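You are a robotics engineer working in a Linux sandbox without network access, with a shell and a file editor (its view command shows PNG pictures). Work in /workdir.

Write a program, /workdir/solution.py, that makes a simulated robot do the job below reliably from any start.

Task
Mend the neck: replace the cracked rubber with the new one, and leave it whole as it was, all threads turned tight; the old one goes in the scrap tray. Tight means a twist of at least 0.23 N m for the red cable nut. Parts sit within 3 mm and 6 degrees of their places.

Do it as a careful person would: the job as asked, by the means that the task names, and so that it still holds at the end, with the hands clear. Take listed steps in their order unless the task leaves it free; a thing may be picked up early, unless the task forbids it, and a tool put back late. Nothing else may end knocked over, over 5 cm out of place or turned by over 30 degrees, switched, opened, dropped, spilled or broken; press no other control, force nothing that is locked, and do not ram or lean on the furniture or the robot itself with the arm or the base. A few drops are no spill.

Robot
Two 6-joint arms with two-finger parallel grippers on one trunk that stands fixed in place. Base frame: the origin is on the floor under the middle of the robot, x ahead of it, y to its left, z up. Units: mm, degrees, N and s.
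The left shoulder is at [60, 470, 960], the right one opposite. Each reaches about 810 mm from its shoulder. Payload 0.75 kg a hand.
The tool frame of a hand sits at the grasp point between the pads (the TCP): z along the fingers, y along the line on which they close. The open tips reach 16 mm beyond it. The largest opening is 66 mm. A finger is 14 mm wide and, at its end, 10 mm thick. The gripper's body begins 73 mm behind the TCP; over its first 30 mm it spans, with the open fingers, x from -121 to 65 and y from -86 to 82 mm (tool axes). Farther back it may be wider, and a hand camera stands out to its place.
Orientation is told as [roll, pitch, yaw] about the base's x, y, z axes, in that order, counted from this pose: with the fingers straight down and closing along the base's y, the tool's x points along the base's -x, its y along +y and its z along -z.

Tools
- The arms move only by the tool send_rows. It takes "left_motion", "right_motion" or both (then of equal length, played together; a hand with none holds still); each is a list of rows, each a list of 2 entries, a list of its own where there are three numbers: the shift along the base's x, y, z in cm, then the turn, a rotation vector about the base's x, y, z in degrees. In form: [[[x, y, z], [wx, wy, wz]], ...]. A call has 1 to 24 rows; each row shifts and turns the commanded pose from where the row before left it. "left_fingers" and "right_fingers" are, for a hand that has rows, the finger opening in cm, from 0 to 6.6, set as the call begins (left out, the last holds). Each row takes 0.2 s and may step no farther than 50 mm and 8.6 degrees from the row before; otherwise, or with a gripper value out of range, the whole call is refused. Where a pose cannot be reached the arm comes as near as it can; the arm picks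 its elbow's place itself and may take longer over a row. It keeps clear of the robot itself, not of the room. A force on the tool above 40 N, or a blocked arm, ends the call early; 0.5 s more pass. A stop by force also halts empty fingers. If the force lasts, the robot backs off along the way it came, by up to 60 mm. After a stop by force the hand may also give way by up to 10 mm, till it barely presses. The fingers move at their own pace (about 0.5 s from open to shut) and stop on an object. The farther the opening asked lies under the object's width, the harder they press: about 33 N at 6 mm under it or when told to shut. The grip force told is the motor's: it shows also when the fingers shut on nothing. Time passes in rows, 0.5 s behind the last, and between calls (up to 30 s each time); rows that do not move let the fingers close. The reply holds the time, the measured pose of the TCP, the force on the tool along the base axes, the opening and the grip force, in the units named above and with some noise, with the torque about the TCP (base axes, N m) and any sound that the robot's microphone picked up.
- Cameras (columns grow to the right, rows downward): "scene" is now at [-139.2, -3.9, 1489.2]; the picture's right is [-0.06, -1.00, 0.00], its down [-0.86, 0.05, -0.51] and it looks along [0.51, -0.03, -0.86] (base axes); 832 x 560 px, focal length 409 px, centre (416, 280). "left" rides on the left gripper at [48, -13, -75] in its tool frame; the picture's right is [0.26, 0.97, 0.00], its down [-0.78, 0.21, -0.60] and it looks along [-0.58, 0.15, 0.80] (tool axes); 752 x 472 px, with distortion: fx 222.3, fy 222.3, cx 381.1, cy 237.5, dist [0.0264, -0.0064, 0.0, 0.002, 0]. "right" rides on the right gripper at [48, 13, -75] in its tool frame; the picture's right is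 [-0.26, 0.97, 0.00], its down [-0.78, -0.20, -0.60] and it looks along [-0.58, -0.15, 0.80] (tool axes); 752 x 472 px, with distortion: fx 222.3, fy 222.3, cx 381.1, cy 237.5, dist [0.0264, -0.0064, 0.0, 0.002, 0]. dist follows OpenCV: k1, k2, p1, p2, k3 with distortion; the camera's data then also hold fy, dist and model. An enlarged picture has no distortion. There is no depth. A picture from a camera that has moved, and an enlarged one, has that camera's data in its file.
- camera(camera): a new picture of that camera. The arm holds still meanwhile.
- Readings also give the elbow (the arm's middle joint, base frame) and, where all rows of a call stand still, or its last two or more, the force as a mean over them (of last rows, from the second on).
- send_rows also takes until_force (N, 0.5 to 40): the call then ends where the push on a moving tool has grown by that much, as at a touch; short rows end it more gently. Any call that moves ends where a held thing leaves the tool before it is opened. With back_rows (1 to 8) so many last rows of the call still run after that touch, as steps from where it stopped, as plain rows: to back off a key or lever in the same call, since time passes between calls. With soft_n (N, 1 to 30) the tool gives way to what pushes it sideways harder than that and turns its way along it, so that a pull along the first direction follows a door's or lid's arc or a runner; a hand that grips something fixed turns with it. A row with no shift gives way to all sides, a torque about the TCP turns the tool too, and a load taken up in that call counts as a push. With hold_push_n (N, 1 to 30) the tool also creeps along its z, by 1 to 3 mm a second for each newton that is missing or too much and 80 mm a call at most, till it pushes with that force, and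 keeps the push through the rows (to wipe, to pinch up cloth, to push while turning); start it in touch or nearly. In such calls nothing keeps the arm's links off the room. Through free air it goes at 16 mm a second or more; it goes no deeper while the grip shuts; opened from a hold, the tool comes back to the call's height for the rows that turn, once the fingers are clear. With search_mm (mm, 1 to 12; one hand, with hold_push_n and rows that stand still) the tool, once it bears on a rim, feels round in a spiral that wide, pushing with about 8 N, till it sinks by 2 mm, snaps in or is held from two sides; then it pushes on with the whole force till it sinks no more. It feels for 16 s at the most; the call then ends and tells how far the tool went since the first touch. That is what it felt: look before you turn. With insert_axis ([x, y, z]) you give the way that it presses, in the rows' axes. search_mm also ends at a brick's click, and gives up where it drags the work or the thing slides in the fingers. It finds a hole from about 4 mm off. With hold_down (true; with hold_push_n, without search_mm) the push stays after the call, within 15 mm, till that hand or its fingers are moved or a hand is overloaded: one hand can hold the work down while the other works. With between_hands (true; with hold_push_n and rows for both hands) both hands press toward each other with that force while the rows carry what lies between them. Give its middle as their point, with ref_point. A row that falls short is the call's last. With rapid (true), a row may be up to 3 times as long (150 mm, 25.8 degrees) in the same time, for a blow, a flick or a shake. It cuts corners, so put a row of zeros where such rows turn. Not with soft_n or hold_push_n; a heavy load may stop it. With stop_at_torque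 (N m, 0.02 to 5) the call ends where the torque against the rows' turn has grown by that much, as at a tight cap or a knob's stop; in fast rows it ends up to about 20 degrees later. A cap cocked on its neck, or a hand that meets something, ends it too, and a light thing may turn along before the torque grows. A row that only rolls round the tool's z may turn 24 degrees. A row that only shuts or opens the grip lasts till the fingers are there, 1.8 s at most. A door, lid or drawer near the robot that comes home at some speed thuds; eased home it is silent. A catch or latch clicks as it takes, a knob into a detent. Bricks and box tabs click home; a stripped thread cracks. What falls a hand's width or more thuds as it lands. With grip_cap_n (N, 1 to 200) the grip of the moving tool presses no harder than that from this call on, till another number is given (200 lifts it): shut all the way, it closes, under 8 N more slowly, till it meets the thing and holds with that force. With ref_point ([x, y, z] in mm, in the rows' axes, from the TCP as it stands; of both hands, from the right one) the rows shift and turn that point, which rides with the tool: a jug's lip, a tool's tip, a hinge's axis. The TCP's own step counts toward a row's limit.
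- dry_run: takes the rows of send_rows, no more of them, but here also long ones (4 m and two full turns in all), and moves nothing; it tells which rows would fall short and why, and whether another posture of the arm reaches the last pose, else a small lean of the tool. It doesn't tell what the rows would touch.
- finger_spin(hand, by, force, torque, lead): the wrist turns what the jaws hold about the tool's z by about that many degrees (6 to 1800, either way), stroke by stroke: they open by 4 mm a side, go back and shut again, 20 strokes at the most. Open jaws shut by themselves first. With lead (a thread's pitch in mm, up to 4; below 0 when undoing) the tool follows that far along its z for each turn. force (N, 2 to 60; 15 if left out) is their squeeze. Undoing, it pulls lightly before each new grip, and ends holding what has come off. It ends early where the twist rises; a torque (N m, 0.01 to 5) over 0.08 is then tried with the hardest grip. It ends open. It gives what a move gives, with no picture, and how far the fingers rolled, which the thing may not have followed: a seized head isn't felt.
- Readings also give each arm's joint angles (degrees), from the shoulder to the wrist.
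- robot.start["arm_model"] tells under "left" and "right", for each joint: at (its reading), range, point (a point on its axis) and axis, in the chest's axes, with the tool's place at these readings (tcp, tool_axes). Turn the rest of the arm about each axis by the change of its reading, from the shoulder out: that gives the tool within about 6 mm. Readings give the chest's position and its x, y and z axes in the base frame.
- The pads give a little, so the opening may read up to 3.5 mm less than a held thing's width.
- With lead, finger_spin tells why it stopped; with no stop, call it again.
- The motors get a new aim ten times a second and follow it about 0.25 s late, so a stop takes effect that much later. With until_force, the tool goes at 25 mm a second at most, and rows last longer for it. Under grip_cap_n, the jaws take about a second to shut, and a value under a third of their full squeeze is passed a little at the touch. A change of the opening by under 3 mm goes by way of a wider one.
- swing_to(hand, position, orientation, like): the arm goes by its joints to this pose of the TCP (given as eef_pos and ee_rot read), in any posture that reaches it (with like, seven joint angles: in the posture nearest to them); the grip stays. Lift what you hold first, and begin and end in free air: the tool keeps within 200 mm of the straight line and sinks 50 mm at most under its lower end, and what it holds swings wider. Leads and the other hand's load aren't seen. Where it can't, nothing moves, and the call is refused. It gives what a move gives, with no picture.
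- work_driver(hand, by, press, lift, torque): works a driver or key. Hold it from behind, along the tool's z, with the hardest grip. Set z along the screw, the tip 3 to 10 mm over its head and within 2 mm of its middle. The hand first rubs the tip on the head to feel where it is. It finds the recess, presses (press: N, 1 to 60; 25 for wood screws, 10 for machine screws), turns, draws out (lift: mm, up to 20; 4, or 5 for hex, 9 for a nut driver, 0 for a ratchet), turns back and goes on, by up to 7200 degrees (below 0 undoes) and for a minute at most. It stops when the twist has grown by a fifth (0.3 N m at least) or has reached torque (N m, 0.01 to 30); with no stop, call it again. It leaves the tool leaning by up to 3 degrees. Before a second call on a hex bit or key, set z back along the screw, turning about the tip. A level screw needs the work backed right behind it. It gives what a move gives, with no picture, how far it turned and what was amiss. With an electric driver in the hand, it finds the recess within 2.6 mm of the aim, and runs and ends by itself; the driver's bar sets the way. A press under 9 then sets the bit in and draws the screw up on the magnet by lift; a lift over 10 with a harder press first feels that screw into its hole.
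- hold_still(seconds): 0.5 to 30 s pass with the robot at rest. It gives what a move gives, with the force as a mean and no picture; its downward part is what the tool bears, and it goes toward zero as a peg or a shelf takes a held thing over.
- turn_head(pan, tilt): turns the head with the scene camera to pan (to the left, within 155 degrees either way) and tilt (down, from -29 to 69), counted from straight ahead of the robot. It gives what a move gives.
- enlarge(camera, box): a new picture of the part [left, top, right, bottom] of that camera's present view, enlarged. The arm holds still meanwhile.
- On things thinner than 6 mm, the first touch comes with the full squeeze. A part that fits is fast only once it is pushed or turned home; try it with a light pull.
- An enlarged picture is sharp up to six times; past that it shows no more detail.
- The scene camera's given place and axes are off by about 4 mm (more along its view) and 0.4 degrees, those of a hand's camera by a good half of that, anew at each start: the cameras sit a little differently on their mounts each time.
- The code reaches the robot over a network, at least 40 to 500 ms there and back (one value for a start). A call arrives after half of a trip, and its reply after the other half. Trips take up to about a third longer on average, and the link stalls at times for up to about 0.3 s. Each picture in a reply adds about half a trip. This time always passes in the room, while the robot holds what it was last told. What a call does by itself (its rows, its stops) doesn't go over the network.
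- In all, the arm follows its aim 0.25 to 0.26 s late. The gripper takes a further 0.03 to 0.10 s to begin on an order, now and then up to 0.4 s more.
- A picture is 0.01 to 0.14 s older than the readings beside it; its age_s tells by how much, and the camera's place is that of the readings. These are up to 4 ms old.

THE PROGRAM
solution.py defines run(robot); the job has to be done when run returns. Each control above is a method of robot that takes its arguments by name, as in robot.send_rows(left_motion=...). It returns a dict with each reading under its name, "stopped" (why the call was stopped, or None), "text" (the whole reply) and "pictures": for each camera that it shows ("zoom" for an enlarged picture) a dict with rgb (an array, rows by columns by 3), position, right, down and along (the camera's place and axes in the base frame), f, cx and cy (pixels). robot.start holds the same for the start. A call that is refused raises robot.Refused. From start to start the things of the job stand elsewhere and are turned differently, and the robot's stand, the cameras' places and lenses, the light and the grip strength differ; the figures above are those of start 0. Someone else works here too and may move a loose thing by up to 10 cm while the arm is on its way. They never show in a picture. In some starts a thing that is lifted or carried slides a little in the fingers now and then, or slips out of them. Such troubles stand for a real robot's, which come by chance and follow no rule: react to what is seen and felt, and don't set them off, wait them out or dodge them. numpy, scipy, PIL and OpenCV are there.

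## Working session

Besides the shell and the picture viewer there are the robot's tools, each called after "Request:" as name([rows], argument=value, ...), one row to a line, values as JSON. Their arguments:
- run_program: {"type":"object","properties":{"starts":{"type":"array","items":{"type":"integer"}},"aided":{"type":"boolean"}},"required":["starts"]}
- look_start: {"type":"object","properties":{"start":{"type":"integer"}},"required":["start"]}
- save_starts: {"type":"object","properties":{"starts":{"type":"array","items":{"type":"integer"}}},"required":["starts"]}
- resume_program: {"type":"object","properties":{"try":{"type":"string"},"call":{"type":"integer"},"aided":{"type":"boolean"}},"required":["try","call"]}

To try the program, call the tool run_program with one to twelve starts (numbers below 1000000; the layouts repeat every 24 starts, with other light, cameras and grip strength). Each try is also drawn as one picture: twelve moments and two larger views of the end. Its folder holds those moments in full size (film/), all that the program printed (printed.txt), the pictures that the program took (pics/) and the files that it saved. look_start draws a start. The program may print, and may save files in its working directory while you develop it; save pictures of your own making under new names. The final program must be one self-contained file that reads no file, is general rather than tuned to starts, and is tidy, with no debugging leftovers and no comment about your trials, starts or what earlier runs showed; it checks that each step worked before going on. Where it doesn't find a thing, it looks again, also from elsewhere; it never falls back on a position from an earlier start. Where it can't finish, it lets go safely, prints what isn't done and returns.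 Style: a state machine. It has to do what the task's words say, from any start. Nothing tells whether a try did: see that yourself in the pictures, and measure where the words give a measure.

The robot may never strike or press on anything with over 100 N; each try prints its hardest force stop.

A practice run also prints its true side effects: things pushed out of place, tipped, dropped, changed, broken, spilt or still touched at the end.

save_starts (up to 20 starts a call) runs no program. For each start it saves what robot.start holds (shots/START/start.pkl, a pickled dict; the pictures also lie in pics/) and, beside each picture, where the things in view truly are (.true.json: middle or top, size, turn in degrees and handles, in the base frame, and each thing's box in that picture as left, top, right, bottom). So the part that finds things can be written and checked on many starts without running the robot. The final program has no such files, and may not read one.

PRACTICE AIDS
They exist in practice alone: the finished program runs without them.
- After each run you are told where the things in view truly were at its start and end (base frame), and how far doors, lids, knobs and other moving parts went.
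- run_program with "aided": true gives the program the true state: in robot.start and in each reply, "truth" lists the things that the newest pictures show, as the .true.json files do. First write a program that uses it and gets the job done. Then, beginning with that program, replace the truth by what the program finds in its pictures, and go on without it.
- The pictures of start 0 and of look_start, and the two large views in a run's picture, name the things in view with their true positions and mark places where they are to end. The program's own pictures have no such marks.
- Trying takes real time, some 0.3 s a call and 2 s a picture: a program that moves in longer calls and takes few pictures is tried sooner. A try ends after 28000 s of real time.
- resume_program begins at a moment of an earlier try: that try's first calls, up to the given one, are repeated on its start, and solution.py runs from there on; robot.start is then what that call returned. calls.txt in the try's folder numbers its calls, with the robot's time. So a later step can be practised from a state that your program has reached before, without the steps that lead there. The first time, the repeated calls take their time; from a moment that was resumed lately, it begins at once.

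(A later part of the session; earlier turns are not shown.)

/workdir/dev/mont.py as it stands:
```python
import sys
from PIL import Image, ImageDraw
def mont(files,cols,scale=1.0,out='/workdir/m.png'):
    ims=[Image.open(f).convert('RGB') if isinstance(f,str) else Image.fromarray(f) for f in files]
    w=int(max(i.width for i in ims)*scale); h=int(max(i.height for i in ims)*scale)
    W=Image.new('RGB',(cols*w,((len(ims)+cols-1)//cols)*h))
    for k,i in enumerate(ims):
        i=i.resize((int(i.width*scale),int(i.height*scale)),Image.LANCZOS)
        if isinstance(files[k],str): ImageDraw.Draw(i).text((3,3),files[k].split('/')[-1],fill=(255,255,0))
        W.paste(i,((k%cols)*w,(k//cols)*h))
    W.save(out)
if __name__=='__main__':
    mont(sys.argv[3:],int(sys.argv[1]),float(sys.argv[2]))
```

```bash
cd /workdir && cat src/p4.py
```

```text
# ---------------------------------------------------------------- the job

TRAVEL = 945.0
PARK = np.array([250.0, 400.0, 1080.0])
STAND_FRONT, STAND_TOP = 200.0, 840.0
LEANS = (12, 17, 22, 28, 34, 40, 46)
WIDE = (40, 0, 720, 427)
NUT_TRAVEL = 7.0
TIGHT = 0.31

Grip = namedtuple('Grip', 'arm lean yaw')


def box_points(x, y, heights):
    return np.array([[a, b, c] for a in np.linspace(*x, 6) for b in np.linspace(*y, 6) for c in heights])


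HAND = np.vstack([box_points((0, 8), (-36, 36), [TIP]), box_points((-10, 20), (-60, 60), [-40]),
                  box_points((-40, 40), (-86, 86), [-73, -110]), box_points((-121, 65), (-35, 35), [-73, -135]),
                  box_points((-45, 45), (-45, 45), [-160, -200, -240])])


def flat_distance(a, b):
    return np.linalg.norm((a - b)[..., :2], axis=-1)


def box_distance(points, middle, axes, half):
    outside = np.abs((points - middle) @ axes)[..., :2] - half
    return np.linalg.norm(np.maximum(outside, 0), axis=-1) + np.minimum(outside.max(-1), 0)


def at_height(pose, height):
    return Pose(np.r_[pose.point[:2], height], pose.axes)


def raised(pose, by):
    return Pose(pose.point + by * UP, pose.axes)


def grip_pose(grip, part, base):
    """The hand's pose that has the part in the middle of the pads, the tips just above its underside."""
    lean = np.radians(grip.lean)
    tips = (1.5 if part is DISC else 2.5) + 5 * np.sin(lean)
    level = (tips + part.height + (NUT_COLLAR if part is NUT else 0)) / 2
    on_pad = np.array([2.0 if part is NUT else 3.6, 0, TIP - (level - tips) / np.cos(lean)])
    axes = grip.arm.facing(base, grip.lean, grip.yaw)
    return Pose(base + level * UP - axes @ on_pad, axes)


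def opening_for(part):
    return min(2 * part.radius + 14, FULL_OPENING)


class Item:
    """One single part: where it belongs, and where it was last seen if it is off the rod."""

    def __init__(self, part, level):
        self.part, self.level, self.base = part, level, None


class Job:
    def __init__(self, robot):
        self.robot = robot
        self.arms = [Arm(robot, 'left'), Arm(robot, 'right')]
        self.arm = self.main = self.fixture = self.tray = self.overview = self.scene_box = None
        self.calibrated, self.items, self.spoiled = [], [], []
        self.scrap = self.item = self.grip = self.hold = None
        self.back_wall = None
        self.nut_height = seat(9)
        self.threaded, self.tight, self.scrapped = True, False, False
        self.setbacks = 0

    # ------------------------------------------------------------ where the hand can go

    def clearance(self, pose):
        """How far the hand stays from the neck, the robot's stand and what stands behind the mat."""
        points = pose.point + HAND @ pose.axes.T
        x, y, z = points.T
        neck = np.maximum(flat_distance(points, self.fixture.origin) - 30, z - ROD_TIP - 10)
        stand = np.maximum(x - STAND_FRONT, z - STAND_TOP)
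        wall = np.interp(y, *self.back_wall) + 0.4 * (z - TABLE) - x
        return min(neck.min(), stand.min(), wall.min())

    def room(self, points, but=None):
        """How far points on the table are from the things that are known to lie there."""
        room = [box_distance(points, self.fixture.origin, self.fixture.axes, 60)]
        if self.tray:
            room.append(box_distance(points, *self.tray, TRAY_HALF))
        room += [flat_distance(points, item.base) - item.part.radius
                 for item in self.items + [self.scrap] if item.base is not None and item is not but]
        return np.min(room, 0)

    def in_reach(self, arm, pose):
        return min(arm.spare_reach(pose), arm.spare_reach(at_height(pose, TRAVEL))) > 12

    def workable(self, grip, part, base):
        pose = grip_pose(grip, part, base)
        return self.in_reach(grip.arm, pose) and self.clearance(pose) > 12

    def nut_style(self):
        """The lean and the half stroke with which the main arm can turn the nut about the rod."""
        top = self.fixture.at(seat(9) + NUT_TRAVEL + 14)
        for lean, half in ((0, 90), (4, 60), (8, 60), (12, 60), (12, 45), (17, 45)):
            ends = [grip_pose(Grip(self.main, lean, yaw), NUT, top) for yaw in (-half, half)]
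            above = at_height(grip_pose(Grip(self.main, lean, 0), NUT, top), TRAVEL)
            if min(self.main.spare_reach(pose) for pose in ends + [above]) > 7:
                break
        return lean, half

    def scrap_grip(self, arm):
        """The most upright way in which that arm reaches into the tray, if any."""
        for lean in LEANS[:5]:
            for yaw in (0, -20, 20, -40, 40):
                if self.workable(Grip(arm, lean, yaw), CRACKED, self.tray[0] + TRAY_FLOOR * UP):
                    return Grip(arm, lean, yaw)
        return None

    def delivers(self, grip, item):
        """Whether an item that is held in that way can go straight to where it belongs."""
        if item is self.scrap:
            way = self.scrap_grip(grip.arm)
            return way is not None and way.lean - grip.lean < 25
        if item.part is NUT:
            return grip.arm is self.main and grip.lean == self.nut_lean
        pose = grip_pose(Grip(grip.arm, grip.lean, 0), item.part, self.fixture.at(seat(item.level)))
        return grip.lean <= 17 and self.in_reach(grip.arm, pose)

    def grips_at(self, item, base, yaws):
        """All ways to pick an item up there, the best first, each with whether it delivers."""
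        ways = []
        for arm in self.arms:
            for lean in sorted({*LEANS, self.nut_lean} if item.part is NUT else LEANS):
                straight = self.delivers(Grip(arm, lean, 0), item)
                for yaw in yaws:
                    grip = Grip(arm, lean, yaw)
                    if self.workable(grip, item.part, base):
                        across = grip_pose(grip, item.part, base).axes[:, 1]
                        fingers = base + np.outer([-1, 1], across) * (opening_for(item.part) / 2 + 5)
                        cramped = max(14 - self.room(fingers, item).min(), 0)
                        cost = lean + 0.12 * abs(yaw) + 6 * cramped + 30 * (not straight) + 4 * (arm is not self.arm)
                        ways.append((cost, grip, straight))
        return [way[1:] for way in sorted(ways, key=lambda way: way[0])]

    def free_spot(self, item, grip):
        """A clear place on the mat that this grip reaches, and from which the item can be delivered."""
        part = item.part
        places = grid(self.fixture.origin, 300, 10) + TABLE * UP
        need = part.radius + 22
        clear = self.overview.share(places + ring(np.linspace(8, need - 8, 4), 0, 16), 'mat') > 0.97
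        places = places[clear & (self.overview.in_sight(places + ring([need], 0)) == 1), 0]
        for spoiled in self.spoiled:
            places = places[flat_distance(places, spoiled) > 50]
        room = self.room(places, item)
        places, room = places[room > need], room[room > need]
        reach = flat_distance(places, grip.arm.chain.shoulder)
        cost = np.abs(flat_distance(places, self.fixture.origin) - 150) + 0.3 * np.maximum(reach - 520, 0)
        for place in places[np.argsort(cost + 0.3 * room)]:
            if self.workable(grip, part, place) and any(way[1] for way in self.grips_at(item, place, [0])):
                return place
        return None

    # ------------------------------------------------------------ moving about

    def rise(self, arm):
        if arm.pose.point[2] < TRAVEL - 10:
            arm.move(at_height(arm.pose, TRAVEL), 90, free=False)

    def park(self, arm):
        point = PARK * [1, np.sign(arm.chain.shoulder[1]), 1]
        if np.linalg.norm(arm.pose.point - point) > 30:
            self.rise(arm)
            arm.move(Pose(point, arm.facing(point, 0)), 200)

    def travel(self, arm, pose):
        """Bring that arm's hand above a pose, over the top of the neck, with the other arm parked."""
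        if self.arm not in (None, arm):
            self.park(self.arm)
        self.arm = arm
        self.rise(arm)
        arm.anchor()
        arm.move(at_height(pose, max(pose.point[2], TRAVEL)), 160)

    def holding(self):
        return self.hold is not None and abs(self.arm.opening - (2 * self.item.part.radius - 1.5)) < 4.5

    def held_pose(self):
        """The held part's base and frame: z along its axis, y along the fingers' closing."""
        pose = self.arm.pose
        axis = pose.axes @ self.hold.axes
        forward = unit(np.cross(pose.axes[:, 1], axis))
        return Pose(pose.point + pose.axes @ self.hold.point, np.c_[forward, np.cross(axis, forward), axis])

    def held_solids(self):
        held = self.held_pose()
        return solids_of(self.item.part, held.point, held.axes[:, 2])

    def note_hold(self, base, axis=UP):
        pose = self.arm.pose
        self.hold = Pose((base - pose.point) @ pose.axes, axis @ pose.axes)

    def carrying_to(self, base, axes):
        """The hand's pose, near to axes, in which the held part stands upright at base."""
        tilt = np.cross(axes @ self.hold.axes, UP)
        axes = turn(tilt) @ axes
        return Pose(base - axes @ self.hold.point, axes)

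    def pick(self, base):
        """Come down round the item from just above it, and grip it."""
        arm, part = self.arm, self.item.part
        pose = grip_pose(self.grip, part, base)
        arm.settle(raised(pose, part.height + 3), 1.5, 90)
        arm.move(pose, 40)
        miss = gap(arm.pose, pose)[0]
        if miss[2] < -6:
            raise Setback(f'the fingers met something beside the {part.name}')
        if np.linalg.norm(miss) > 1.7:
            arm.move(pose, 40)
        arm.fingers(0)
        self.note_hold(base)
        self.hold.point[1] = 0
        if not self.holding():
            raise Setback(f'the fingers did not get the {part.name}')

    def lift(self):
        self.arm.move(at_height(self.arm.pose, TRAVEL), 70, free=False)
        if not self.holding():
            raise Setback(f'the {self.item.part.name} slipped out')

    def lower(self, pose, speed=40):
        """Set the held part down with a light push; tells how far short it came."""
        self.arm.move(raised(pose, -2.0), speed, free=False)
        return self.arm.pose.point[2] - pose.point[2]

    def release(self, spare=14):
        self.arm.fingers(min(2 * self.item.part.radius + spare, FULL_OPENING))
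        self.hold = None

    # ------------------------------------------------------------ looking

    def scene_picture(self):
        return View(self.robot.enlarge(camera='scene', box=self.scene_box)['pictures']['zoom'])

    def new_overview(self):
        for arm in self.arms:
            self.park(arm)
        self.overview = self.scene_picture().placed(self.overview.eye, self.overview.axes)
        self.look_for_tray(self.overview, self.fixture.origin, 400)
        return self.overview

    def look_for_tray(self, view, centre, half):
        middle, yaw, score = spot_tray(view, centre, half)
        note('tray', middle, yaw, score)
        if score > 0.6:
            self.tray = Pose(middle, about_z(yaw))
        return score > 0.6

    def look_for(self, view, item, centre, half):
        """Seek a loose item round a place, leaving out what is known to be something else."""
        part = item.part
        view = view.without_solids(self.fixture.solids())
        places = grid(centre, half, 3)
        for other in self.items:
            if other is not item and other.base is not None and other.part is part:
                places = places[flat_distance(places[:, 0], other.base) > 30]
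        for lookalike in self.lookalikes if part.colour in ('metal', 'white') else ():
            places = places[flat_distance(places[:, 0], lookalike) > 40]
        if not len(places):
            return False
        place, score = best_place(spot_part(view, part, places), places)
        note('spot', part.name, place, score)
        if score > 0.65:
            item.base = place + TABLE * UP
        return score > 0.65

    def sight_neck(self, arm, first=False):
        """Find the hand's true pose from a picture of the fixture."""
        view, pivot = arm.look(), arm.pose.point
        spread, reaches = [3, 3, 3, 1, 1, 1], (12, 8, 5, 3, 2)
        if first:
            place, score = spot_neck(view, self.fixture.origin, 50)
            if score > 0.5:
                view = view.placed(view.eye + self.fixture.origin - place, view.axes)
            pivot, spread, reaches = self.fixture.at(seat(9)), [6, 6, 8, 3, 3, 3], (30, 24, 18, 12, 8, 5, 3, 2)
        masked = view.without_solids(self.held_solids(), 14) if self.hold else view
        moved, share = register(masked, fixture_outline(self.fixture), pivot, np.eye(3), spread, reaches)
        if share < 0.55:
            raise Setback('the neck does not look as it should')
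        old = arm.shift
        arm.adopt(moved)
        note('neck', share, 'shift', arm.shift, 'change', arm.shift - old, 'swing', np.degrees(turn_vector(arm.swing)), 'lead', np.degrees(arm.lead).round(2).tolist())
        return view.placed(moved.eye, moved.axes)

    def top_part_offset(self, view):
        """How far the uppermost part on the rod is from its place, or None if it is not seen there."""
        level = len(self.fixture.parts) - 1
        part, below = self.fixture.parts[level], copy.copy(self.fixture)
        below.parts = self.fixture.parts[:level]
        place = self.fixture.at(self.nut_height if part is NUT else seat(level))
        base, axis, share = fit_part(view, part, place, np.eye(3), [1, 1, 5, 2, 2, 0.1], (12, 8, 5, 3, 2), below)
        top = place + ring(np.linspace(7.5, part.radius - 2.5, 3), part.height + base[2] - place[2])
        note('top', part.name, base - place, axis * 57, share, view.share(top, part.colour))
        return base - place if share > 0.5 and view.share(top, part.colour) > 0.6 else None

    def sight_held(self, view):
        """Measure how the part lies in the fingers."""
        held = self.held_pose()
        base, axis, share = fit_part(view, self.item.part, held.point, held.axes, [3, 0.7, 3, 1.5, 5, 0.1],
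                                     (24, 16, 10, 6, 3, 2), self.fixture)
        note('held', self.item.part.name, (base - held.point) @ held.axes, axis @ held.axes * 57, share)
        if share > 0.45:
            self.note_hold(base, axis)
        return share > 0.45

    # ------------------------------------------------------------ the nut

    def nut_grip(self, yaw):
        return Grip(self.main, self.nut_lean, yaw)

    def nut_pose(self, yaw, by=0.0):
        return grip_pose(self.nut_grip(yaw), NUT, self.fixture.at(self.nut_height + by))

    def swing_round_nut(self, start, end, by=0.0, **options):
        rows = int(abs(end - start) / (16 if self.nut_lean else 23)) + 1
        self.arm.follow([self.nut_pose(yaw, by) for yaw in np.linspace(start, end, rows + 1)[1:]], rapid=True, **options)

    def regrip_nut(self, start, end):
< truncated lines 328-367 >
...   self.arm.send([Pose(aim.point, about_z(-0.6) @ aim.axes)] * 2)
            twists.append(self.arm.torque[2])
            if len(twists) > 1 and np.mean(twists[-2:]) > TIGHT:
                break
        note('twists', twists)
        return np.mean(twists[-2:]) > TIGHT

    # ------------------------------------------------------------ the states

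    def survey(self):
        for arm in self.arms:
            self.park(arm)
        for pan, tilt in ((0, 50), (25, 50), (-25, 50), (0, 35)):
            self.robot.turn_head(pan=pan, tilt=tilt)
            whole = View(self.robot.camera(camera='scene')['pictures']['scene'])
            place, score = spot_neck(whole, [480, 0], 400)
            if score > 0.6:
                break
        else:
            raise Setback('the neck is not in sight')
        corners = whole.pixel(place + box_points((-230, 280), (-330, 330), [TABLE]))
        size = whole.labels.shape[::-1]
        self.scene_box = np.r_[np.clip(corners.min(0), 0, size), np.clip(corners.max(0), 0, size)].astype(int).tolist()
        view = self.scene_picture()
        place = spot_neck(view, place, 30)[0]
        yaw = plate_yaw(view, place)
        for freedom in (3, 0.3):
            fixture = Fixture(place, yaw, WHOLE_NECK)
            moved, share = register(view, fixture_outline(fixture), fixture.at(830), np.eye(3),
                                    [8, 8, 8, 0.3, 0.3, freedom], (10, 6, 3, 2))
            yaw -= np.degrees(turn_vector(moved.axes.T @ view.axes)[2])
        toward = unit((moved.eye - place) * [1, 1, 0])
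        wall = np.array([RUBBER.radius * about_z(a) @ toward + z * UP for z in (2, 4, 6) for a in range(-50, 51, 10)])
        brown = {level: moved.share(fixture.at(seat(level)) + wall, 'brown')
                 for level, part in enumerate(WHOLE_NECK) if part is RUBBER}
        level = max(brown, key=brown.get)
        note('survey', place, yaw, share, brown)
        if share < 0.5 or brown[level] < 0.3:
            raise Setback('the cracked rubber cannot be made out')
        fixture.parts[level] = CRACKED
        self.fixture, self.overview = fixture, moved
        self.items = [Item(part, k) for k, part in enumerate(WHOLE_NECK)]
        self.scrap, self.new = Item(CRACKED, level), self.items[level]
        self.main = min(self.arms, key=lambda arm: flat_distance(arm.chain.shoulder, place))
        self.map_table()
        return self.calibrate

    def map_table(self):
        """Note the tray, the new rubber, the far edge of the mat and what could pass for a metal part."""
        view, origin = self.overview, self.fixture.origin
        self.lookalikes = []
        self.look_for_tray(view, origin, 400)
        self.look_for(view, self.new, origin, 300)
        places = grid(origin, 400, 10)
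        self.lookalikes = places[spot_part(view.without_solids(self.fixture.solids()), DISC, places) > 0.4, 0]
        ys, xs = origin[1] + np.arange(-300, 301, 20), origin[0] + np.arange(60, 400, 4)
        cells = np.stack(np.broadcast_arrays(xs, ys[:, None], TABLE), -1)
        mat = view.share(cells[:, :, None], 'mat') > 0
        ends = np.where(mat, xs, 0).max(1)
        ends = np.array([ends[max(k - 2, 0):k + 3].max() for k in range(len(ends))])
        self.back_wall = ys, np.where(ends > 0, ends, xs[-1])
        note('wall', self.back_wall[1] - int(origin[0]), len(self.lookalikes))

    def calibrate(self):
        """Let each hand find its camera's mounting and its true pose, the main arm last."""
        for arm in sorted(self.arms, key=lambda arm: arm is self.main):
            if arm in self.calibrated:
                continue
            away = (self.fixture.origin - arm.chain.shoulder) * [1, 1, 0]
            back = max(np.linalg.norm(away) - 580, 0) + 15 * (self.setbacks % 3)
            point = self.fixture.at(980) - back * unit(away)
            arm.fingers(FULL_OPENING)
            self.travel(arm, Pose(point, arm.facing(point, 12)))
            if not arm.calibrate():
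                raise Setback('the fingers cannot be made out')
            view = self.sight_neck(arm, first=True)
            if self.new.base is None:
                self.look_for(view, self.new, self.fixture.origin, 250)
            self.calibrated.append(arm)
        self.nut_lean, self.half_stroke = self.nut_style()
        note('nut style', self.nut_lean, self.half_stroke)
        self.item = self.new
        return self.plan if self.new.base is not None else self.search

    def plan(self):
        on_rod = self.fixture.parts
        if self.tray is None:
            self.new_overview()
            raise Setback('the scrap tray is not in sight')
        if CRACKED in on_rod:
            self.item = self.scrap if on_rod[-1] is CRACKED else self.items[len(on_rod) - 1]
            return self.undo_nut if on_rod[-1] is NUT else self.take_off
        if not self.scrapped:
            self.item = self.scrap
            return self.fetch
        if len(on_rod) < len(WHOLE_NECK):
            self.item = self.items[len(on_rod)]
            return self.fetch
        return self.check if self.tight else self.tighten

    def undo_nut(self):
        self.reach_for_nut()
        half, yaw = self.half_stroke, 0
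        for _ in range(int(9 * 180 / half)):
            self.regrip_nut(yaw, -half)
            self.turn_nut(-half, half)
            yaw = half
            if self.nut_height > seat(9) + NUT_TRAVEL - 0.3:
                base, pose = self.fixture.at(self.nut_height), self.arm.pose
                if self.nut_comes_off(yaw):
                    self.hold = Pose((base - pose.point) @ pose.axes, UP @ pose.axes)
                    self.fixture.parts.pop()
                    self.threaded = False
                    self.arm.move(self.nut_pose(0, 30), 60, free=False)
                    return self.carry
        raise Setback('the nut does not come off')

    def take_off(self):
        part, base = self.item.part, self.fixture.at(seat(self.item.level))
        self.grip = Grip(self.main, LEANS[0], 0)
        self.travel(self.main, grip_pose(self.grip, part, base))
        self.arm.fingers(opening_for(part))
        offset = self.top_part_offset(self.sight_neck(self.arm))
        if offset is None:
            raise Setback(f'the {part.name} is not on top of the neck')
        self.pick(base + offset * [1, 1, 0])
        self.fixture.parts.pop()
        self.lift()
        return self.carry

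    def carry(self):
        """Choose where the held item goes next."""
        item = self.item
        due = item is self.scrap or (self.scrapped and item.level == len(self.fixture.parts))
        if not due or not self.delivers(self.grip, item):
            return self.lay_down
        return self.drop_in_tray if item is self.scrap else self.put_on

    def lay_down(self):
        arm, part, grip = self.arm, self.item.part, self.grip._replace(yaw=0)
        spot = self.free_spot(self.item, grip)
        if spot is None:
            raise Setback('there is no free place on the mat')
        self.travel(arm, grip_pose(grip, part, spot))
        view = arm.look()
        self.sight_held(view)
        floor = spot + ring(np.linspace(8, part.radius + 8, 3), 0, 16)
        view = view.without_solids(self.held_solids(), 8)
        note('lay', part.name, spot, view.share(floor, 'mat'), view.in_sight(floor))
        if view.share(floor, 'mat') < 0.9 and view.in_sight(floor) > 0.5:
            self.spoiled.append(spot)
            raise Setback('something lies in that place')
        pose = self.carrying_to(spot, arm.facing(spot, grip.lean))
        arm.move(raised(pose, 12), 110)
        if self.lower(pose) > 7:
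            self.spoiled.append(spot)
            raise Setback(f'the {part.name} met something')
        self.item.base = np.r_[self.held_pose().point[:2], TABLE]
        self.release()
        self.rise(arm)
        return self.plan

    def drop_in_tray(self):
        arm = self.arm
        for _ in range(3):
            grip, was = self.scrap_grip(arm), self.tray[0]
            if grip is None:
                return self.lay_down
            self.travel(arm, grip_pose(grip, CRACKED, was))
            view = arm.look(WIDE).without_solids(self.held_solids() + self.fixture.solids(), 8)
            if not self.look_for_tray(view, was, 200):
                raise Setback('the scrap tray is not where it was')
            if flat_distance(self.tray[0], was) < 15:
                break
        axes = grip_pose(grip, CRACKED, self.tray[0]).axes
        tilt = np.linalg.norm((axes @ self.hold.axes)[:2])
        middle = self.hold.point + CRACKED.height / 2 * self.hold.axes
        height = TRAY_FLOOR + CRACKED.radius * tilt + CRACKED.height / 2 * np.sqrt(1 - tilt ** 2)
        pose = Pose(self.tray[0] + height * UP - axes @ middle, axes)
        arm.settle(raised(pose, 32), 3, 110)
        if self.lower(raised(pose, 2)) > 9:
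            raise Setback('the cracked rubber met the rim of the tray')
        self.release(8)
        self.scrap.base, self.scrapped = None, True
        self.rise(arm)
        return self.plan

    def fetch(self):
        item, part = self.item, self.item.part
        if item.base is None:
            return self.search
        ways = self.grips_at(item, item.base, range(-75, 76, 15))
        if not ways:
            raise Setback(f'the {part.name} is out of reach')
        self.grip = ways[0][0]
        pose, was = grip_pose(self.grip, part, item.base), item.base
        note('fetch', part.name, item.base, self.grip.arm.side, self.grip[1:])
        self.travel(self.grip.arm, pose)
        self.arm.fingers(opening_for(part))
        self.arm.move(raised(pose, 50), 130)
        view = self.arm.look()
        if not self.look_for(view, item, was, 120):
            return self.search
        if flat_distance(item.base, was) > 20:
            return self.fetch
        base, _, share = fit_part(view, part, item.base, np.eye(3), [5, 5, 2, 1, 1, 0.1], (14, 9, 5, 3, 2), self.fixture)
        note('fit', base, share)
        if share < 0.5:
            raise Setback(f'the {part.name} does not lie as it should')
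        self.pick(base)
        self.lift()
        item.base = None
        return self.carry

    def search(self):
        """Look for the item from the head, then from the hands on all sides of the neck."""
        item, origin = self.item, self.fixture.origin
        self.setbacks += 1
        if self.look_for(self.new_overview(), item, origin, 330):
            return self.plan
        for arm in sorted(self.arms, key=lambda arm: arm is not self.main):
            away = unit((origin - arm.chain.shoulder) * [1, 1, 0])
            for side in (0, 130, -130):
                point = origin + side * np.cross(UP, away) + 1000 * UP
                point -= away * max(flat_distance(point, arm.chain.shoulder) - 560, 0)
                self.travel(arm, Pose(point, arm.facing(point, 12)))
                if self.look_for(arm.look(WIDE), item, origin, 330):
                    return self.plan
        item.base = None
        raise Setback(f'the {item.part.name} is nowhere to be seen')

    def put_on(self):
        arm, part, level = self.arm, self.item.part, self.item.level
        axes = arm.facing(self.fixture.origin, self.grip.lean)
        self.travel(arm, self.carrying_to(self.fixture.at(ROD_TIP + 25), axes))
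        if not self.sight_held(self.sight_neck(arm)):
            return self.lay_down
        above = self.carrying_to(self.fixture.at(ROD_TIP + 3), axes)
        if arm.spare_reach(above) < 4:
            return self.lay_down
        arm.settle(above, 0.8, 60)
        if part is NUT:
            return self.start_nut
        if self.lower(self.carrying_to(self.fixture.at(ROD_TIP - 10), axes), 25) > 4:
            raise Setback(f'the {part.name} missed the rod')
        if self.lower(self.carrying_to(self.fixture.at(seat(level)), axes), 50) > 5:
            raise Setback(f'the {part.name} stuck on the rod')
        self.release()
        self.fixture.parts.append(part)
        self.rise(arm)
        offset = self.top_part_offset(self.sight_neck(arm))
        if offset is None or abs(offset[2]) > 3:
            raise Setback(f'the {part.name} does not sit in its place')
        return self.plan

    def start_nut(self):
        """Set the nut on the tip of the rod and give it the first turn before letting go."""
        arm, self.nut_height = self.arm, seat(9) + NUT_TRAVEL
        pose = self.carrying_to(self.fixture.at(self.nut_height), arm.facing(self.fixture.origin, self.nut_lean))
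        short = self.lower(raised(pose, -2), 25)
        note('nut short', short)
        if short > 5.5:
            raise Setback('the nut missed the rod')
        axis = self.fixture.origin
        arm.follow([Pose(axis + about_z(-yaw) @ (pose.point - 4 * UP - axis), about_z(-yaw) @ pose.axes)
                    for yaw in np.linspace(0, self.half_stroke, 14)[1:]], free=False)
        self.release()
        self.fixture.parts.append(NUT)
        self.rise(arm)
        return self.plan

    def tighten(self):
        self.reach_for_nut()
        half, yaw, turned = self.half_stroke, 0, 0
        while turned < 10 * 360:
            self.regrip_nut(yaw, half)
            self.turn_nut(half, -half, 0 if self.threaded else 3)
            yaw, turned = -half, turned + 2 * half
            if not self.threaded and turned >= 500:
                if self.nut_comes_off(yaw):
                    self.arm.move(self.nut_pose(yaw, NUT_TRAVEL), 30, free=False)
                    self.nut_height = seat(9) + NUT_TRAVEL
                    raise Setback('the thread has not taken')
                self.threaded = True
            if self.arm.torque[2] > 0.13 or self.nut_height < seat(9):
                if self.nut_holds_twist():
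                    self.tight = True
                    self.arm.fingers(opening_for(NUT))
                    self.rise(self.arm)
                    return self.plan
        raise Setback('the nut does not get tight')

    def check(self):
        self.nut_height = seat(9)
        self.travel(self.main, self.nut_pose(0))
        offset = self.top_part_offset(self.sight_neck(self.main))
        if offset is None or abs(offset[2]) > 2.5:
            self.tight = False
            raise Setback('the nut does not sit in its place')
        view = self.new_overview()
        places = grid(self.tray[0], 35, 3)
        score = view.share(places + ring((10, 15, 20), TRAY_FLOOR + CRACKED.height), 'brown').max()
        note('scrap', score)
        if score < 0.5:
            self.scrapped = False
            raise Setback('the cracked rubber is not in the tray')
        print('The neck is mended and the cracked rubber lies in the scrap tray.')
        return None


def note(*words):
    print(*[round(w, 2) if isinstance(w, float) else w for w in words])


def run(robot):
    job = Job(robot)
    state = job.survey
    while state:
        note('==', state.__name__)
        state = state()
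```

```bash
cd /workdir && sed -n 300,372p src/p4.py; cat dev/hook.py dev/xm.py dev/lib.py
```

```text
        base, axis, share = fit_part(view, part, place, np.eye(3), [1, 1, 5, 2, 2, 0.1], (12, 8, 5, 3, 2), below)
        top = place + ring(np.linspace(7.5, part.radius - 2.5, 3), part.height + base[2] - place[2])
        note('top', part.name, base - place, axis * 57, share, view.share(top, part.colour))
        return base - place if share > 0.5 and view.share(top, part.colour) > 0.6 else None

    def sight_held(self, view):
        """Measure how the part lies in the fingers."""
        held = self.held_pose()
        base, axis, share = fit_part(view, self.item.part, held.point, held.axes, [3, 0.7, 3, 1.5, 5, 0.1],
                                     (24, 16, 10, 6, 3, 2), self.fixture)
        note('held', self.item.part.name, (base - held.point) @ held.axes, axis @ held.axes * 57, share)
        if share > 0.45:
            self.note_hold(base, axis)
        return share > 0.45

    # ------------------------------------------------------------ the nut

    def nut_grip(self, yaw):
        return Grip(self.main, self.nut_lean, yaw)

    def nut_pose(self, yaw, by=0.0):
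        return grip_pose(self.nut_grip(yaw), NUT, self.fixture.at(self.nut_height + by))

    def swing_round_nut(self, start, end, by=0.0, **options):
        rows = int(abs(end - start) / (16 if self.nut_lean else 23)) + 1
        self.arm.follow([self.nut_pose(yaw, by) for yaw in np.linspace(start, end, rows + 1)[1:]], rapid=True, **options)

    def regrip_nut(self, start, end):
        self.arm.fingers(opening_for(NUT))
        self.swing_round_nut(start, end)
        self.arm.fingers(0, 30)
        if abs(self.arm.opening - 2 * NUT.radius + 1.5) > 4:
            raise Setback('the fingers did not get the nut')

    def turn_nut(self, start, end, press=0.0):
        """Turn the gripped nut from one yaw of the hand to another, following the thread."""
        self.nut_height = float(np.clip(self.nut_height + PITCH * (end - start) / 360, seat(9) - 0.5, seat(9) + NUT_TRAVEL))
        self.swing_round_nut(start, end, -press, free=False)
        note('turn', end, self.nut_height, self.arm.pose.point - self.nut_pose(end).point, self.arm.torque[2])

    def nut_comes_off(self, yaw):
        """Pull lightly; the hand stays up if the nut follows, and comes back if it does not."""
        pose = self.nut_pose(yaw)
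        self.arm.move(raised(self.arm.pose, 12), 40, free=False)
        note('pull', self.arm.pose.point - pose.point)
        if self.arm.pose.point[2] > pose.point[2] + 8:
            return True
        self.arm.move(pose, 40, free=False)
        return False

    def reach_for_nut(self):
        """Bring the open fingers round the nut on the rod."""
        self.item, self.grip, self.hold = self.items[-1], self.nut_grip(0), None
        self.travel(self.main, self.nut_pose(0))
        self.arm.fingers(opening_for(NUT))
        offset = self.top_part_offset(self.sight_neck(self.arm))
        if offset is None:
            raise Setback('the nut is not on the rod')
        self.nut_height += offset[2]
        self.arm.settle(self.nut_pose(0, NUT.height + 3), 1.5, 60)
        self.arm.settle(self.nut_pose(0), 1.2, 40)

    def nut_holds_twist(self):
        """Turn on by tiny steps and read the twist, which only rises that fast at the thread's end."""
        twists = []
        for _ in range(6):
            aim = self.arm.aim
            self.arm.send([Pose(aim.point, about_z(-0.6) @ aim.axes)] * 2)
            twists.append(self.arm.torque[2])
            if len(twists) > 1 and np.mean(twists[-2:]) > TIGHT:
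                break
        note('twists', twists)
        return np.mean(twists[-2:]) > TIGHT


# ---- dev hook
import sys, pickle, time, traceback
class _Spy:
    def __init__(s, robot):
        s._r = robot; s.start = robot.start; s.Refused = robot.Refused; s.log = []; s.last = dict(robot.start); s.npic = 0
        s.log.append(s._strip(robot.start, ('start', {})))
    def _strip(s, r, call):
        e = {k: v for k, v in r.items() if k != 'pictures'}
        e['pics'] = {c: {k: v for k, v in p.items() if k != 'rgb'} for c, p in r.get('pictures', {}).items()}
        e['call'] = call; return e
    def __getattr__(s, name):
        f = getattr(s._r, name)
        def call(**kw):
            r = f(**kw); s.last.update(r); s.log.append(s._strip(r, (name, kw))); return r
        return call
_run = run
SPY = None
class _Out:
    def __init__(s): s.f = open('log.txt', 'w'); s.nl = True
    def write(s, t):
        if s.nl and t.strip(): s.f.write('%d t%.0f ' % (len(SPY.log) - 1, SPY.last['t']))
        s.nl = t.endswith('\n'); s.f.write(t); s.f.flush()
    def flush(s): pass
_reg = register; _nreg = [0]
def register(view, outline, pivot, frame, spread, reaches):
    moved, share = _reg(view, outline, pivot, frame, spread, reaches)
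    im = np.clip(view.image, 0, 255).astype(np.uint8)[:, :, ::-1].copy()
    e = outline(moved)
    if len(e.points):
        f, m = find_edges(moved, e, 2)
        for p, q, w in zip(e.pixels, f, m):
            cv2.circle(im, (int(p[0] * 16), int(p[1] * 16)), 16, (0, 255, 0) if w > 0 and np.linalg.norm(p - q) < 1.2 else (255, 0, 255), -1, cv2.LINE_AA, 4)
    cv2.putText(im, '%.2f' % share, (5, 460), 0, 0.7, (0, 255, 255), 2)
    _nreg[0] += 1
    cv2.imwrite('fit_%04d_%03d.jpg' % (len(SPY.log) - 1, _nreg[0]), im)
    return moved, share
def run(robot):
    global SPY
    np.set_printoptions(precision=1, suppress=True, linewidth=220)
    SPY = _Spy(robot); out = sys.stdout; sys.stdout = _Out()
    try:
        _run(SPY)
    except Exception:
        traceback.print_exc(file=sys.stdout); print('CRASH', file=out)
    finally:
        sys.stdout = out; pickle.dump(SPY.log, open('log.pkl', 'wb'))
        print(''.join(open('log.txt').readlines()[-2:])[-300:])

_move = Arm.move
def move(self, goal, speed=130.0, free=True, **o):
    d = goal.point - self.pose.point
    _move(self, goal, speed, free, **o)
    s, t = gap(goal, self.pose)
    print('  mv', d.round().astype(int), 'err', s, '%.1f' % np.linalg.norm(t), 'F', np.round(SPY.last[self.side + '_wrist_force']).astype(int), 'op', self.opening)
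Arm.move = move
import json,glob,pickle,sys,time
sys.path.insert(0,'/workdir/dev')
from mont import mont
for _f in sorted(glob.glob('/workdir/src/p*.py')): exec(compile(open(_f).read(),_f,'exec'))
np.set_printoptions(precision=1,suppress=True,linewidth=200)
def load(f):
    j=json.load(open(f.replace('.png','.json'))); j['rgb']=cv2.imread(f)[:,:,::-1].copy(); return j
PAL=np.array([c[0] for c in COLOURS.values()]+[(255,0,255)],np.uint8)
def truths(s):
    T={}
    for f in glob.glob(f'/workdir/shots/{s%24}/pics/*.true.json'):
        for t in json.load(open(f))['things']:
            c=t.get('centre',t.get('top'))
            if t['name']=='rubber' and c[2]>760: continue
            T[t['name']]=np.array(c)
    return T
```

```bash
cd /workdir && ls runs/012_start0 | head -30; wc -l runs/012_start0/log.txt; sed -n 120,400p runs/012_start0/log.txt | cut -c1-220
```

```text
calls.txt
film
film.png
fit_0007_001.jpg
fit_0007_002.jpg
fit_0011_003.jpg
fit_0012_004.jpg
fit_0017_005.jpg
fit_0018_006.jpg
fit_0022_007.jpg
fit_0022_008.jpg
fit_0080_009.jpg
fit_0088_010.jpg
fit_0088_011.jpg
fit_0095_012.jpg
fit_0103_013.jpg
fit_0103_014.jpg
fit_0110_015.jpg
fit_0118_016.jpg
fit_0118_017.jpg
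fit_0125_018.jpg
fit_0133_019.jpg
fit_0133_020.jpg
fit_0141_021.jpg
fit_0149_022.jpg
fit_0149_023.jpg
fit_0165_024.jpg
fit_0172_025.jpg
fit_0172_026.jpg
fit_0183_027.jpg
307 runs/012_start0/log.txt
153 t321   mv [  0   0 103] err [ 0.1  0.  -2.9] 0.2 F [ 2 -2  0] op 46.4
153 t321 == carry
153 t321 == drop_in_tray
155 t325   mv [  36 -143    3] err [-1.7 -2.3 -2.5] 0.4 F [ 3 -4  1] op 46.4
156 t325 tray [476.8 -20.8   0. ] 90 0.93
157 t329   mv [   1    2 -138] err [-0.4  1.5 -0.4] 0.2 F [ 0  1 -1] op 46.4
158 t332   mv [  0  -1 -32] err [ 1.  -0.7  1. ] 0.4 F [0 0 0] op 46.4
160 t337   mv [  0   0 174] err [ 0.1 -1.2 -3.9] 0.3 F [ 5 -7  1] op 55.4
160 t337 == plan
160 t337 == fetch
160 t337 fetch rubber [556.4 185.2 740. ] left (12, -30)
162 t342   mv [ 81 206   4] err [0.5 0.4 3. ] 0.1 F [-4  3 -1] op 55.4
164 t346   mv [  -1    0 -139] err [ 1.4  0.2 -1. ] 0.2 F [ 2 -1  0] op 61.7
165 t346 spot rubber [558.4 190.2   0. ] 1.0
165 t346 fit [560.2 187.4 739.7] 0.96
166 t349   mv [  3   0 -30] err [ 0.3 -1.2  1.4] 0.3 F [-1  1  0] op 61.7
167 t351   mv [  0   1 -20] err [-0.8 -0.1  1.5] 0.2 F [-4  2  1] op 61.7
169 t358   mv [  0   0 184] err [-0.4  0.2 -7.1] 0.5 F [ 1 -2 -1] op 46.6
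169 t358 == carry
169 t358 == put_on
171 t362   mv [-120  -62   10] err [ 1.4  1.5 -3.7] 0.3 F [ 0  0 -1] op 46.6
172 t362 neck 0.92 shift [ 6.1  0.3 -0. ] change [ 0.6 -0.  -0.1] swing [-0.3  0.7  1.4] lead [0.02, -1.16, -0.51, 0.06, -0.11, 0.05, 0.1, 0.76, 0.39, 0.08, 0.1, 0.14]
172 t362 held rubber [2.8 0.2 0.6] [-0.6 -0.4 57. ] 0.95
173 t364   mv [ -3  -1 -19] err [ 0.7 -0.7  1.3] 0.1 F [-1  1 -1] op 46.6
174 t366   mv [-1  1 -1] err [ 0.8 -0.8  1.3] 0.2 F [ 0  1 -1] op 46.6
175 t368   mv [-1  1 -1] err [-1.   0.8 -1.5] 0.3 F [-1  1 -1] op 46.6
176 t369   mv [ 1 -1  1] err [ 0.7 -1.   0.7] 0.3 F [ 2 -2  0] op 46.6
177 t371   mv [-1  1 -1] err [ 0.4 -0.7  0.6] 0.2 F [ 2 -1  0] op 46.6
178 t372   mv [ 0  1 -1] err [ 0.2 -0.2  0. ] 0.1 F [ 3 -1  0] op 46.6
179 t375   mv [  0   0 -15] err [ 0.4 -1.1  2.6] 0.5 F [0 1 0] op 46.6
180 t379   mv [  0   1 -73] err [ 0.3 -1.2  3.5] 0.4 F [0 0 1] op 46.6
182 t383   mv [  0   0 101] err [-2.1  2.4  1. ] 0.2 F [-2  2 -2] op 61.6
183 t383 neck 0.8 shift [ 6.6 -0.4  0.5] change [ 0.5 -0.7  0.6] swing [-0.1  0.9  1.4] lead [-0.01, -1.21, -0.3, 0.08, -0.14, 0.04, 0.11, 0.78, 0.39, 0.09, 0.17, 0.14]
183 t383 top rubber [ 0.  -0.1 -0.2] [ 0.   0.1 57. ] 1.0 0.92
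183 t383 == plan
183 t383 == fetch
183 t383 fetch neck disc [322.1  30.2 740. ] left (12, 0)
185 t387   mv [-117  -94   -3] err [ 0.7  0.2 -0.8] 0.3 F [ 1 -1  0] op 61.6
187 t392   mv [   0    0 -136] err [-1.   0.6 -0.3] 0.2 F [ 1  0 -1] op 65.6
188 t392 spot neck disc [320.6  33.2   0. ] 1.0
188 t392 fit [322.   32.4 739.1] 0.81
189 t394   mv [  1   0 -38] err [-0.3  0.7  1. ] 0.1 F [0 0 0] op 65.6
190 t397   mv [  0  -1 -13] err [-0.3  0.5  0.3] 0.1 F [0 0 0] op 65.6
192 t403   mv [  0   0 187] err [ 0.1 -1.6 -1. ] 0.2 F [ 2 -3  0] op 55.5
192 t403 == carry
192 t403 == put_on
194 t407   mv [119  94   2] err [-1.   1.1 -2.1] 0.3 F [ 1  1 -1] op 55.5
195 t407 neck 0.89 shift [6.5 0.1 0.1] change [-0.1  0.5 -0.4] swing [-0.1  0.9  1.5] lead [0.03, -1.18, -0.69, 0.0, -0.06, -0.01, 0.13, 0.79, 0.4, 0.17, 0.2, 0.13]
195 t407 held neck disc [ 2.8 -0.   1.1] [-1.2  0.4 57. ] 0.5
196 t410   mv [  0  -1 -20] err [ 2.1 -0.6  0.3] 0.4 F [ 3 -3  0] op 55.5
197 t412   mv [-2  1  0] err [-0.1  1.1 -0.4] 0.2 F [ 0  0 -1] op 55.5
198 t414   mv [ 0 -1  0] err [-0.3 -1.5  1.4] 0.3 F [ 2 -2  0] op 55.5
199 t415   mv [ 0  1 -1] err [-0.7 -0.1  0.3] 0.1 F [ 2 -2 -1] op 55.5
200 t417   mv [  1   0 -15] err [ 0.9 -1.3  4.1] 0.5 F [ 1 -1 -4] op 55.5
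201 t420   mv [ -1   1 -58] err [ 0.9 -1.7  3.2] 0.5 F [-1  0 -1] op 55.5
203 t424   mv [ 0  0 88] err [-1.1  0.6  0.7] 0.2 F [-2  2 -2] op 66.0
204 t424 neck 0.81 shift [ 6.8 -0.3  0.2] change [ 0.3 -0.4  0.1] swing [-0.1  1.   1.4] lead [0.06, -1.16, -0.59, 0.0, 0.06, -0.01, 0.16, 0.8, 0.39, 0.17, 0.16, 0.13]
204 t424 top neck disc [ 0.1  0.1 -0.5] [-1.  -0.5 57. ] 1.0 1.0
204 t424 == plan
204 t424 == fetch
204 t424 fetch rubber [341.2 232.5 740. ] left (12, 30)
206 t429   mv [-97 109  -1] err [-0.4 -0.7  5.4] 0.9 F [-1  0 -1] op 66.0
208 t434   mv [   0    1 -141] err [-0.1  0.7 -2.2] 0.3 F [ 1 -1 -1] op 62.0
209 t434 spot rubber [339.7 232.5   0. ] 1.0
209 t434 fit [341.3 232.3 740. ] 1.0
210 t436   mv [  1  -1 -29] err [-0.1  0.2 -0.7] 0.2 F [ 0  1 -1] op 62.0
211 t438   mv [  0   0 -18] err [-0.2  0.7 -0.1] 0.4 F [-1  0 -1] op 62.0
213 t445   mv [  0   0 186] err [-0.2 -0.3  0.8] 0.1 F [ 0 -1  0] op 46.5
213 t445 == carry
213 t445 == put_on
215 t449   mv [  98 -108    0] err [-1.3  0.9 -1. ] 0.4 F [-2  1 -1] op 46.5
216 t449 neck 0.94 shift [ 6.7 -0.1  0.1] change [-0.1  0.3 -0.1] swing [-0.2  0.9  1.5] lead [0.03, -0.89, -0.63, 0.05, -0.21, -0.02, 0.15, 0.71, 0.4, 0.16, 0.11, 0.11]
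216 t449 held rubber [1.5 0.2 0.5] [ 0.4  0.  57. ] 0.95
217 t452   mv [  0  -1 -21] err [ 0.8 -0.6  0.4] 0.1 F [ 0 -1  0] op 46.5
218 t454   mv [-1  1  0] err [-0.1  0.3 -1.1] 0.2 F [-1  2 -1] op 46.5
219 t456   mv [  0   0 -14] err [ 1.4 -1.   0.9] 0.4 F [ 2 -2 -1] op 46.5
220 t459   mv [ -1   1 -46] err [ 1.6 -1.7  2.2] 0.1 F [-2  2  3] op 46.5
222 t462   mv [ 0  0 79] err [ 1.2 -1.  -1.1] 0.1 F [ 0 -1 -1] op 61.8
223 t462 neck 0.79 shift [5.9 0.1 0.5] change [-0.8  0.1  0.3] swing [-0.2  0.7  1.4] lead [0.04, -1.01, -0.52, 0.04, -0.26, 0.05, 0.15, 0.75, 0.42, 0.17, 0.12, 0.16]
223 t462 top rubber [ 0.1  0.1 -0.3] [-0.1  0.1 57. ] 1.0 0.94
223 t462 == plan
223 t462 == fetch
223 t462 fetch head plate [421.  273.6 740. ] left (12, 0)
225 t467   mv [-19 151   1] err [ 0.1 -1.3  1.8] 0.5 F [ 0  0 -1] op 61.8
227 t471   mv [   0    1 -138] err [ 2.3 -0.4  0. ] 0.4 F [0 0 0] op 65.6
228 t471 spot head plate [419.5 275.1   0. ] 1.0
228 t471 fit [420.3 274.2 740.2] 0.99
229 t474   mv [ -3   0 -34] err [-1.8  0.1 -1.6] 0.2 F [-1  1 -1] op 65.6
230 t476   mv [2 0 2] err [ 0.8 -0.7  0.1] 0.2 F [ 2 -1 -2] op 65.6
231 t478   mv [ -1   1 -15] err [-0.8  0.5  0.7] 0.2 F [0 0 0] op 65.6
233 t484   mv [  0   0 185] err [-0.6  0.2 -0.8] 0.1 F [ 3 -1 -1] op 55.5
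233 t484 == carry
233 t484 == put_on
235 t488   mv [  21 -150    3] err [-0.6  2.  -3.1] 0.6 F [-1  1 -1] op 55.5
236 t488 neck 0.94 shift [ 5.9  0.  -0.1] change [-0.1 -0.  -0.6] swing [-0.2  0.7  1.5] lead [0.03, -1.09, -0.58, 0.04, -0.07, 0.06, 0.17, 0.72, 0.4, 0.23, 0.11, 0.15]
236 t488 held head plate [1.3 0.1 1.2] [-0.2 -0.2 57. ] 1.0
237 t491   mv [  0  -2 -19] err [-1.   0.6 -0. ] 0.2 F [-2  1 -2] op 55.5
238 t493   mv [ 1 -1  0] err [1.7 0.6 0.3] 0.2 F [0 0 0] op 55.5
239 t495   mv [-2 -1  0] err [ 0.5 -0.3  0.2] 0.2 F [-2  1 -2] op 55.5
240 t497   mv [  0   0 -15] err [ 0.2 -1.   1. ] 0.3 F [ 1 -1  0] op 55.5
241 t499   mv [  0   1 -30] err [ 0.7 -1.1  2.2] 0.4 F [ 2 -2  3] op 55.5
243 t503   mv [ 0  0 63] err [ 0.6 -0.6  0.1] 0.2 F [0 0 0] op 65.8
244 t503 neck 0.75 shift [ 6.3 -0.4  0.4] change [ 0.4 -0.4  0.5] swing [-0.1  0.7  1.5] lead [0.09, -1.09, -0.58, 0.05, -0.13, 0.01, 0.14, 0.73, 0.37, 0.23, 0.12, 0.15]
244 t503 top head plate [-0.1  0.2  0.2] [ 0.8 -0.1 57. ] 0.95 0.92
244 t503 == plan
244 t503 == fetch
244 t503 fetch bushing [482.  262.5 740. ] left (12, 0)
246 t508   mv [ 42 140  -1] err [ 1.3 -2.   1.5] 0.5 F [ 1 -1 -1] op 65.8
248 t512   mv [  -1    2 -137] err [-0.8  1.1  0.4] 0.2 F [-2  1 -1] op 36.2
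249 t512 spot bushing [480.5 264.    0. ] 1.0
249 t512 fit [482.3 263.2 739.7] 0.96
250 t514   mv [  2  -2 -33] err [ 0.2 -0.2  0.2] 0.3 F [ 1  0 -1] op 36.2
251 t516   mv [  0   0 -17] err [ 0.3 -0.3  0.1] 0.1 F [ 0  1 -1] op 36.2
253 t523   mv [  0   0 186] err [ 0.3 -0.3  0.5] 0.1 F [0 0 0] op 20.6
253 t523 == carry
253 t523 == put_on
255 t526   mv [ -43 -139    1] err [-1.   0.1  1.3] 0.2 F [ 0 -1  0] op 20.6
256 t526 neck 0.8 shift [ 6.2 -0.6  0.1] change [-0.1 -0.2 -0.3] swing [-0.1  0.7  1.5] lead [0.0, -0.82, -0.54, 0.13, -0.07, -0.04, 0.13, 0.73, 0.39, 0.22, 0.1, 0.11]
256 t526 held bushing [0.4 0.1 1.4] [ 0. -0. 57.] 0.69
257 t529   mv [  2  -1 -24] err [-0.5 -0.6 -1.8] 0.3 F [ 0 -1 -1] op 20.6
258 t531   mv [0 1 2] err [-0.5  0.6 -1.6] 0.2 F [-1  0  0] op 20.6
259 t533   mv [ 0 -1  2] err [ 0.6 -1.3  1.6] 0.2 F [0 0 0] op 20.6
260 t534   mv [-1  1 -2] err [-0.1 -0.5 -0. ] 0.2 F [-1  1 -1] op 20.6
261 t536   mv [  0   0 -15] err [ 0.5 -1.6  0.9] 0.4 F [ 1 -2  1] op 20.6
262 t538   mv [ -1   2 -18] err [ 0.9 -1.7  2.5] 0.4 F [0 0 2] op 20.6
264 t542   mv [ 0  0 52] err [-0.6  0.4 -0.8] 0.3 F [-3  2 -1] op 35.8
265 t542 neck 0.78 shift [ 5.8 -0.2 -0. ] change [-0.3  0.4 -0.1] swing [-0.1  0.6  1.5] lead [-0.01, -1.0, -0.48, 0.05, -0.11, 0.03, 0.14, 0.75, 0.31, 0.17, 0.1, 0.12]
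265 t542 top bushing [-0.1  0.   0.4] [-0.3  0.2 57. ] 0.94 1.0
265 t542 == plan
265 t542 == fetch
265 t542 fetch cable nut [532.2 243.5 740. ] left (0, 0)
267 t547   mv [ 93 120   1] err [-0.4 -0.6  0.1] 0.1 F [-5  3 -1] op 35.8
269 t551   mv [   1    0 -138] err [ 1.1  1.6 -0.8] 0.3 F [ 2 -1 -1] op 43.5
270 t551 spot cable nut [532.2 243.5   0. ] 1.0
270 t551 fit [532.1 243.3 739.5] 0.97
271 t554   mv [ -1  -2 -30] err [ 1.6 -0.   1.2] 0.3 F [3 0 0] op 43.5
272 t556   mv [-2  0 -1] err [ 0.3 -0.2  0.1] 0.2 F [2 0 0] op 43.5
273 t558   mv [  0   0 -20] err [-0.3  0.3 -1.5] 0.3 F [0 0 1] op 43.2
275 t564   mv [  0   0 189] err [-0.4  0.1 -3.7] 0.2 F [ 2 -2 -1] op 28.5
275 t564 == carry
275 t564 == put_on
277 t568   mv [ -92 -119    3] err [-1.5 -1.5  0.7] 0.3 F [-4  4 -2] op 28.5
278 t568 neck 0.92 shift [ 5.1  0.  -0. ] change [-0.7  0.2 -0. ] swing [0.1 0.5 1.4] lead [-0.02, -1.17, -0.28, 0.07, -0.36, -0.1, 0.13, 0.75, 0.31, 0.14, 0.06, 0.04]
278 t568 held cable nut [1.5 0.2 0.7] [-1.9 -0.3 57. ] 0.98
279 t571   mv [  1   1 -24] err [ 1.  -0.   0.1] 0.2 F [ 0  0 -1] op 28.5
280 t573   mv [-1  0  0] err [ 0.2  0.5 -2.5] 0.1 F [-2  2  0] op 28.5
281 t574   mv [0 0 3] err [ 0.3 -1.3  0.7] 0.4 F [ 2 -2  0] op 28.5
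282 t576   mv [ 0  1 -1] err [ 0.3 -0.  -0. ] 0.2 F [-1  1 -1] op 28.5
282 t576 == start_nut
283 t578   mv [  0   0 -13] err [ 0.2 -1.5  4. ] 0.6 F [-2  0  1] op 28.5
283 t578 nut short 2.0
286 t586   mv [ 0  0 34] err [-1.2  0.  -3.3] 0.4 F [ 1 -1  0] op 43.2
286 t586 == plan
286 t586 == tighten
289 t593   mv [4 1 3] err [ 0.  -0.2 -0.8] 0.3 F [ 2 -2  1] op 43.2
291 t594 neck 0.75 shift [5.3 0.  0. ] change [0.2 0.  0.1] swing [0.1 0.5 1.4] lead [0.02, -1.21, -0.23, 0.0, -0.14, -0.04, 0.12, 0.72, 0.33, 0.07, 0.1, 0.06]
291 t594 top cable nut [ 0.1 -0.6 -0.7] [ 0.7 -0.8 57. ] 1.0 1.0
292 t597   mv [  0  -1 -11] err [0.7 1.2 1.1] 0.2 F [-1  2 -1] op 43.2
293 t599   mv [ -1  -1 -21] err [-0.5  0.4 -1. ] 0.2 F [ 0  0 -1] op 43.2
297 t607 turn -90 894.7 [-0.1 -1.9 -2. ] 0.07
301 t617 turn -90 894.07 [-1.3 -3.2  0.1] 0.03
305 t625 turn -90 893.45 [ 0.1 -1.7  0.7] 0.02
306 t627   mv [ 0  0 12] err [-0.4  0.2 -9.6] 0.3 F [  5  -4 -18] op 28.2
306 t627 pull [-0.3 -1.5  3.1]
307 t629   mv [ 0  1 -3] err [ 0.1 -1.6  2.8] 0.6 F [-1  0 -1] op 28.2
311 t638 turn -90 892.82 [-0.9 -3.   0.1] 0.02
315 t647 turn -90 892.2 [-0.3 -2.2  0.8] -0.03
319 t656 turn -90 891.57 [-1.1 -2.9 -0.7] 0.03
323 t665 turn -90 890.95 [-0.4 -2.3  0.1] 0.08
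327 t674 turn -90 890.32 [-0.4 -2.4  0.8] 0.04
331 t683 turn -90 889.7 [-0.1 -1.8  1.1] 0.02
335 t692 turn -90 889.07 [-0.3 -1.8  0.7] -0.03
339 t702 turn -90 888.5 [-0.3 -2.3  0. ] 0.01
345 t709 twists [np.float64(0.08), np.float64(0.04), np.float64(0.05), np.float64(0.02), np.float64(0.06), np.float64(0.05)]
349 t718 turn -90 888.5 [ 0.1 -2.1  0.1] 0.19
355 t725 twists [np.float64(0.16), np.float64(0.18), np.float64(0.2), np.float64(0.17), np.float64(0.22), np.float64(0.23)]
359 t734 turn -90 888.5 [ 3.4  2.3 -0.4] 0.42
361 t736 twists [np.float64(0.46), np.float64(0.47)]
363 t740   mv [ 0  0 39] err [ 0.2 -0.3  0.1] 0.0 F [-1  1 -1] op 43.7
363 t740 == plan
363 t740 == check
366 t747   mv [3 0 0] err [ 0.8  0.4 -0.4] 0.1 F [ 2 -1 -1] op 43.7
367 t747 neck 0.87 shift [ 5.7  0.2 -0.2] change [ 0.4  0.2 -0.2] swing [0.  0.6 1.4] lead [-0.01, -1.22, -0.39, 0.1, -0.07, -0.04, 0.14, 0.76, 0.32, 0.06, 0.1, 0.08]
367 t747 top cable nut [ 0.4 -0.5 -1. ] [-0.3  0.3 57. ] 0.99 1.0
368 t752   mv [-193  276  136] err [-3.3  0.2  3.4] 1.2 F [-1 -1  0] op 43.7
369 t752 tray [478.5 -21.5   0. ] 90 1.0
369 t752 scrap 1.0
369 t752 The neck is mended and the cracked rubber lies in the scrap tray.
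```

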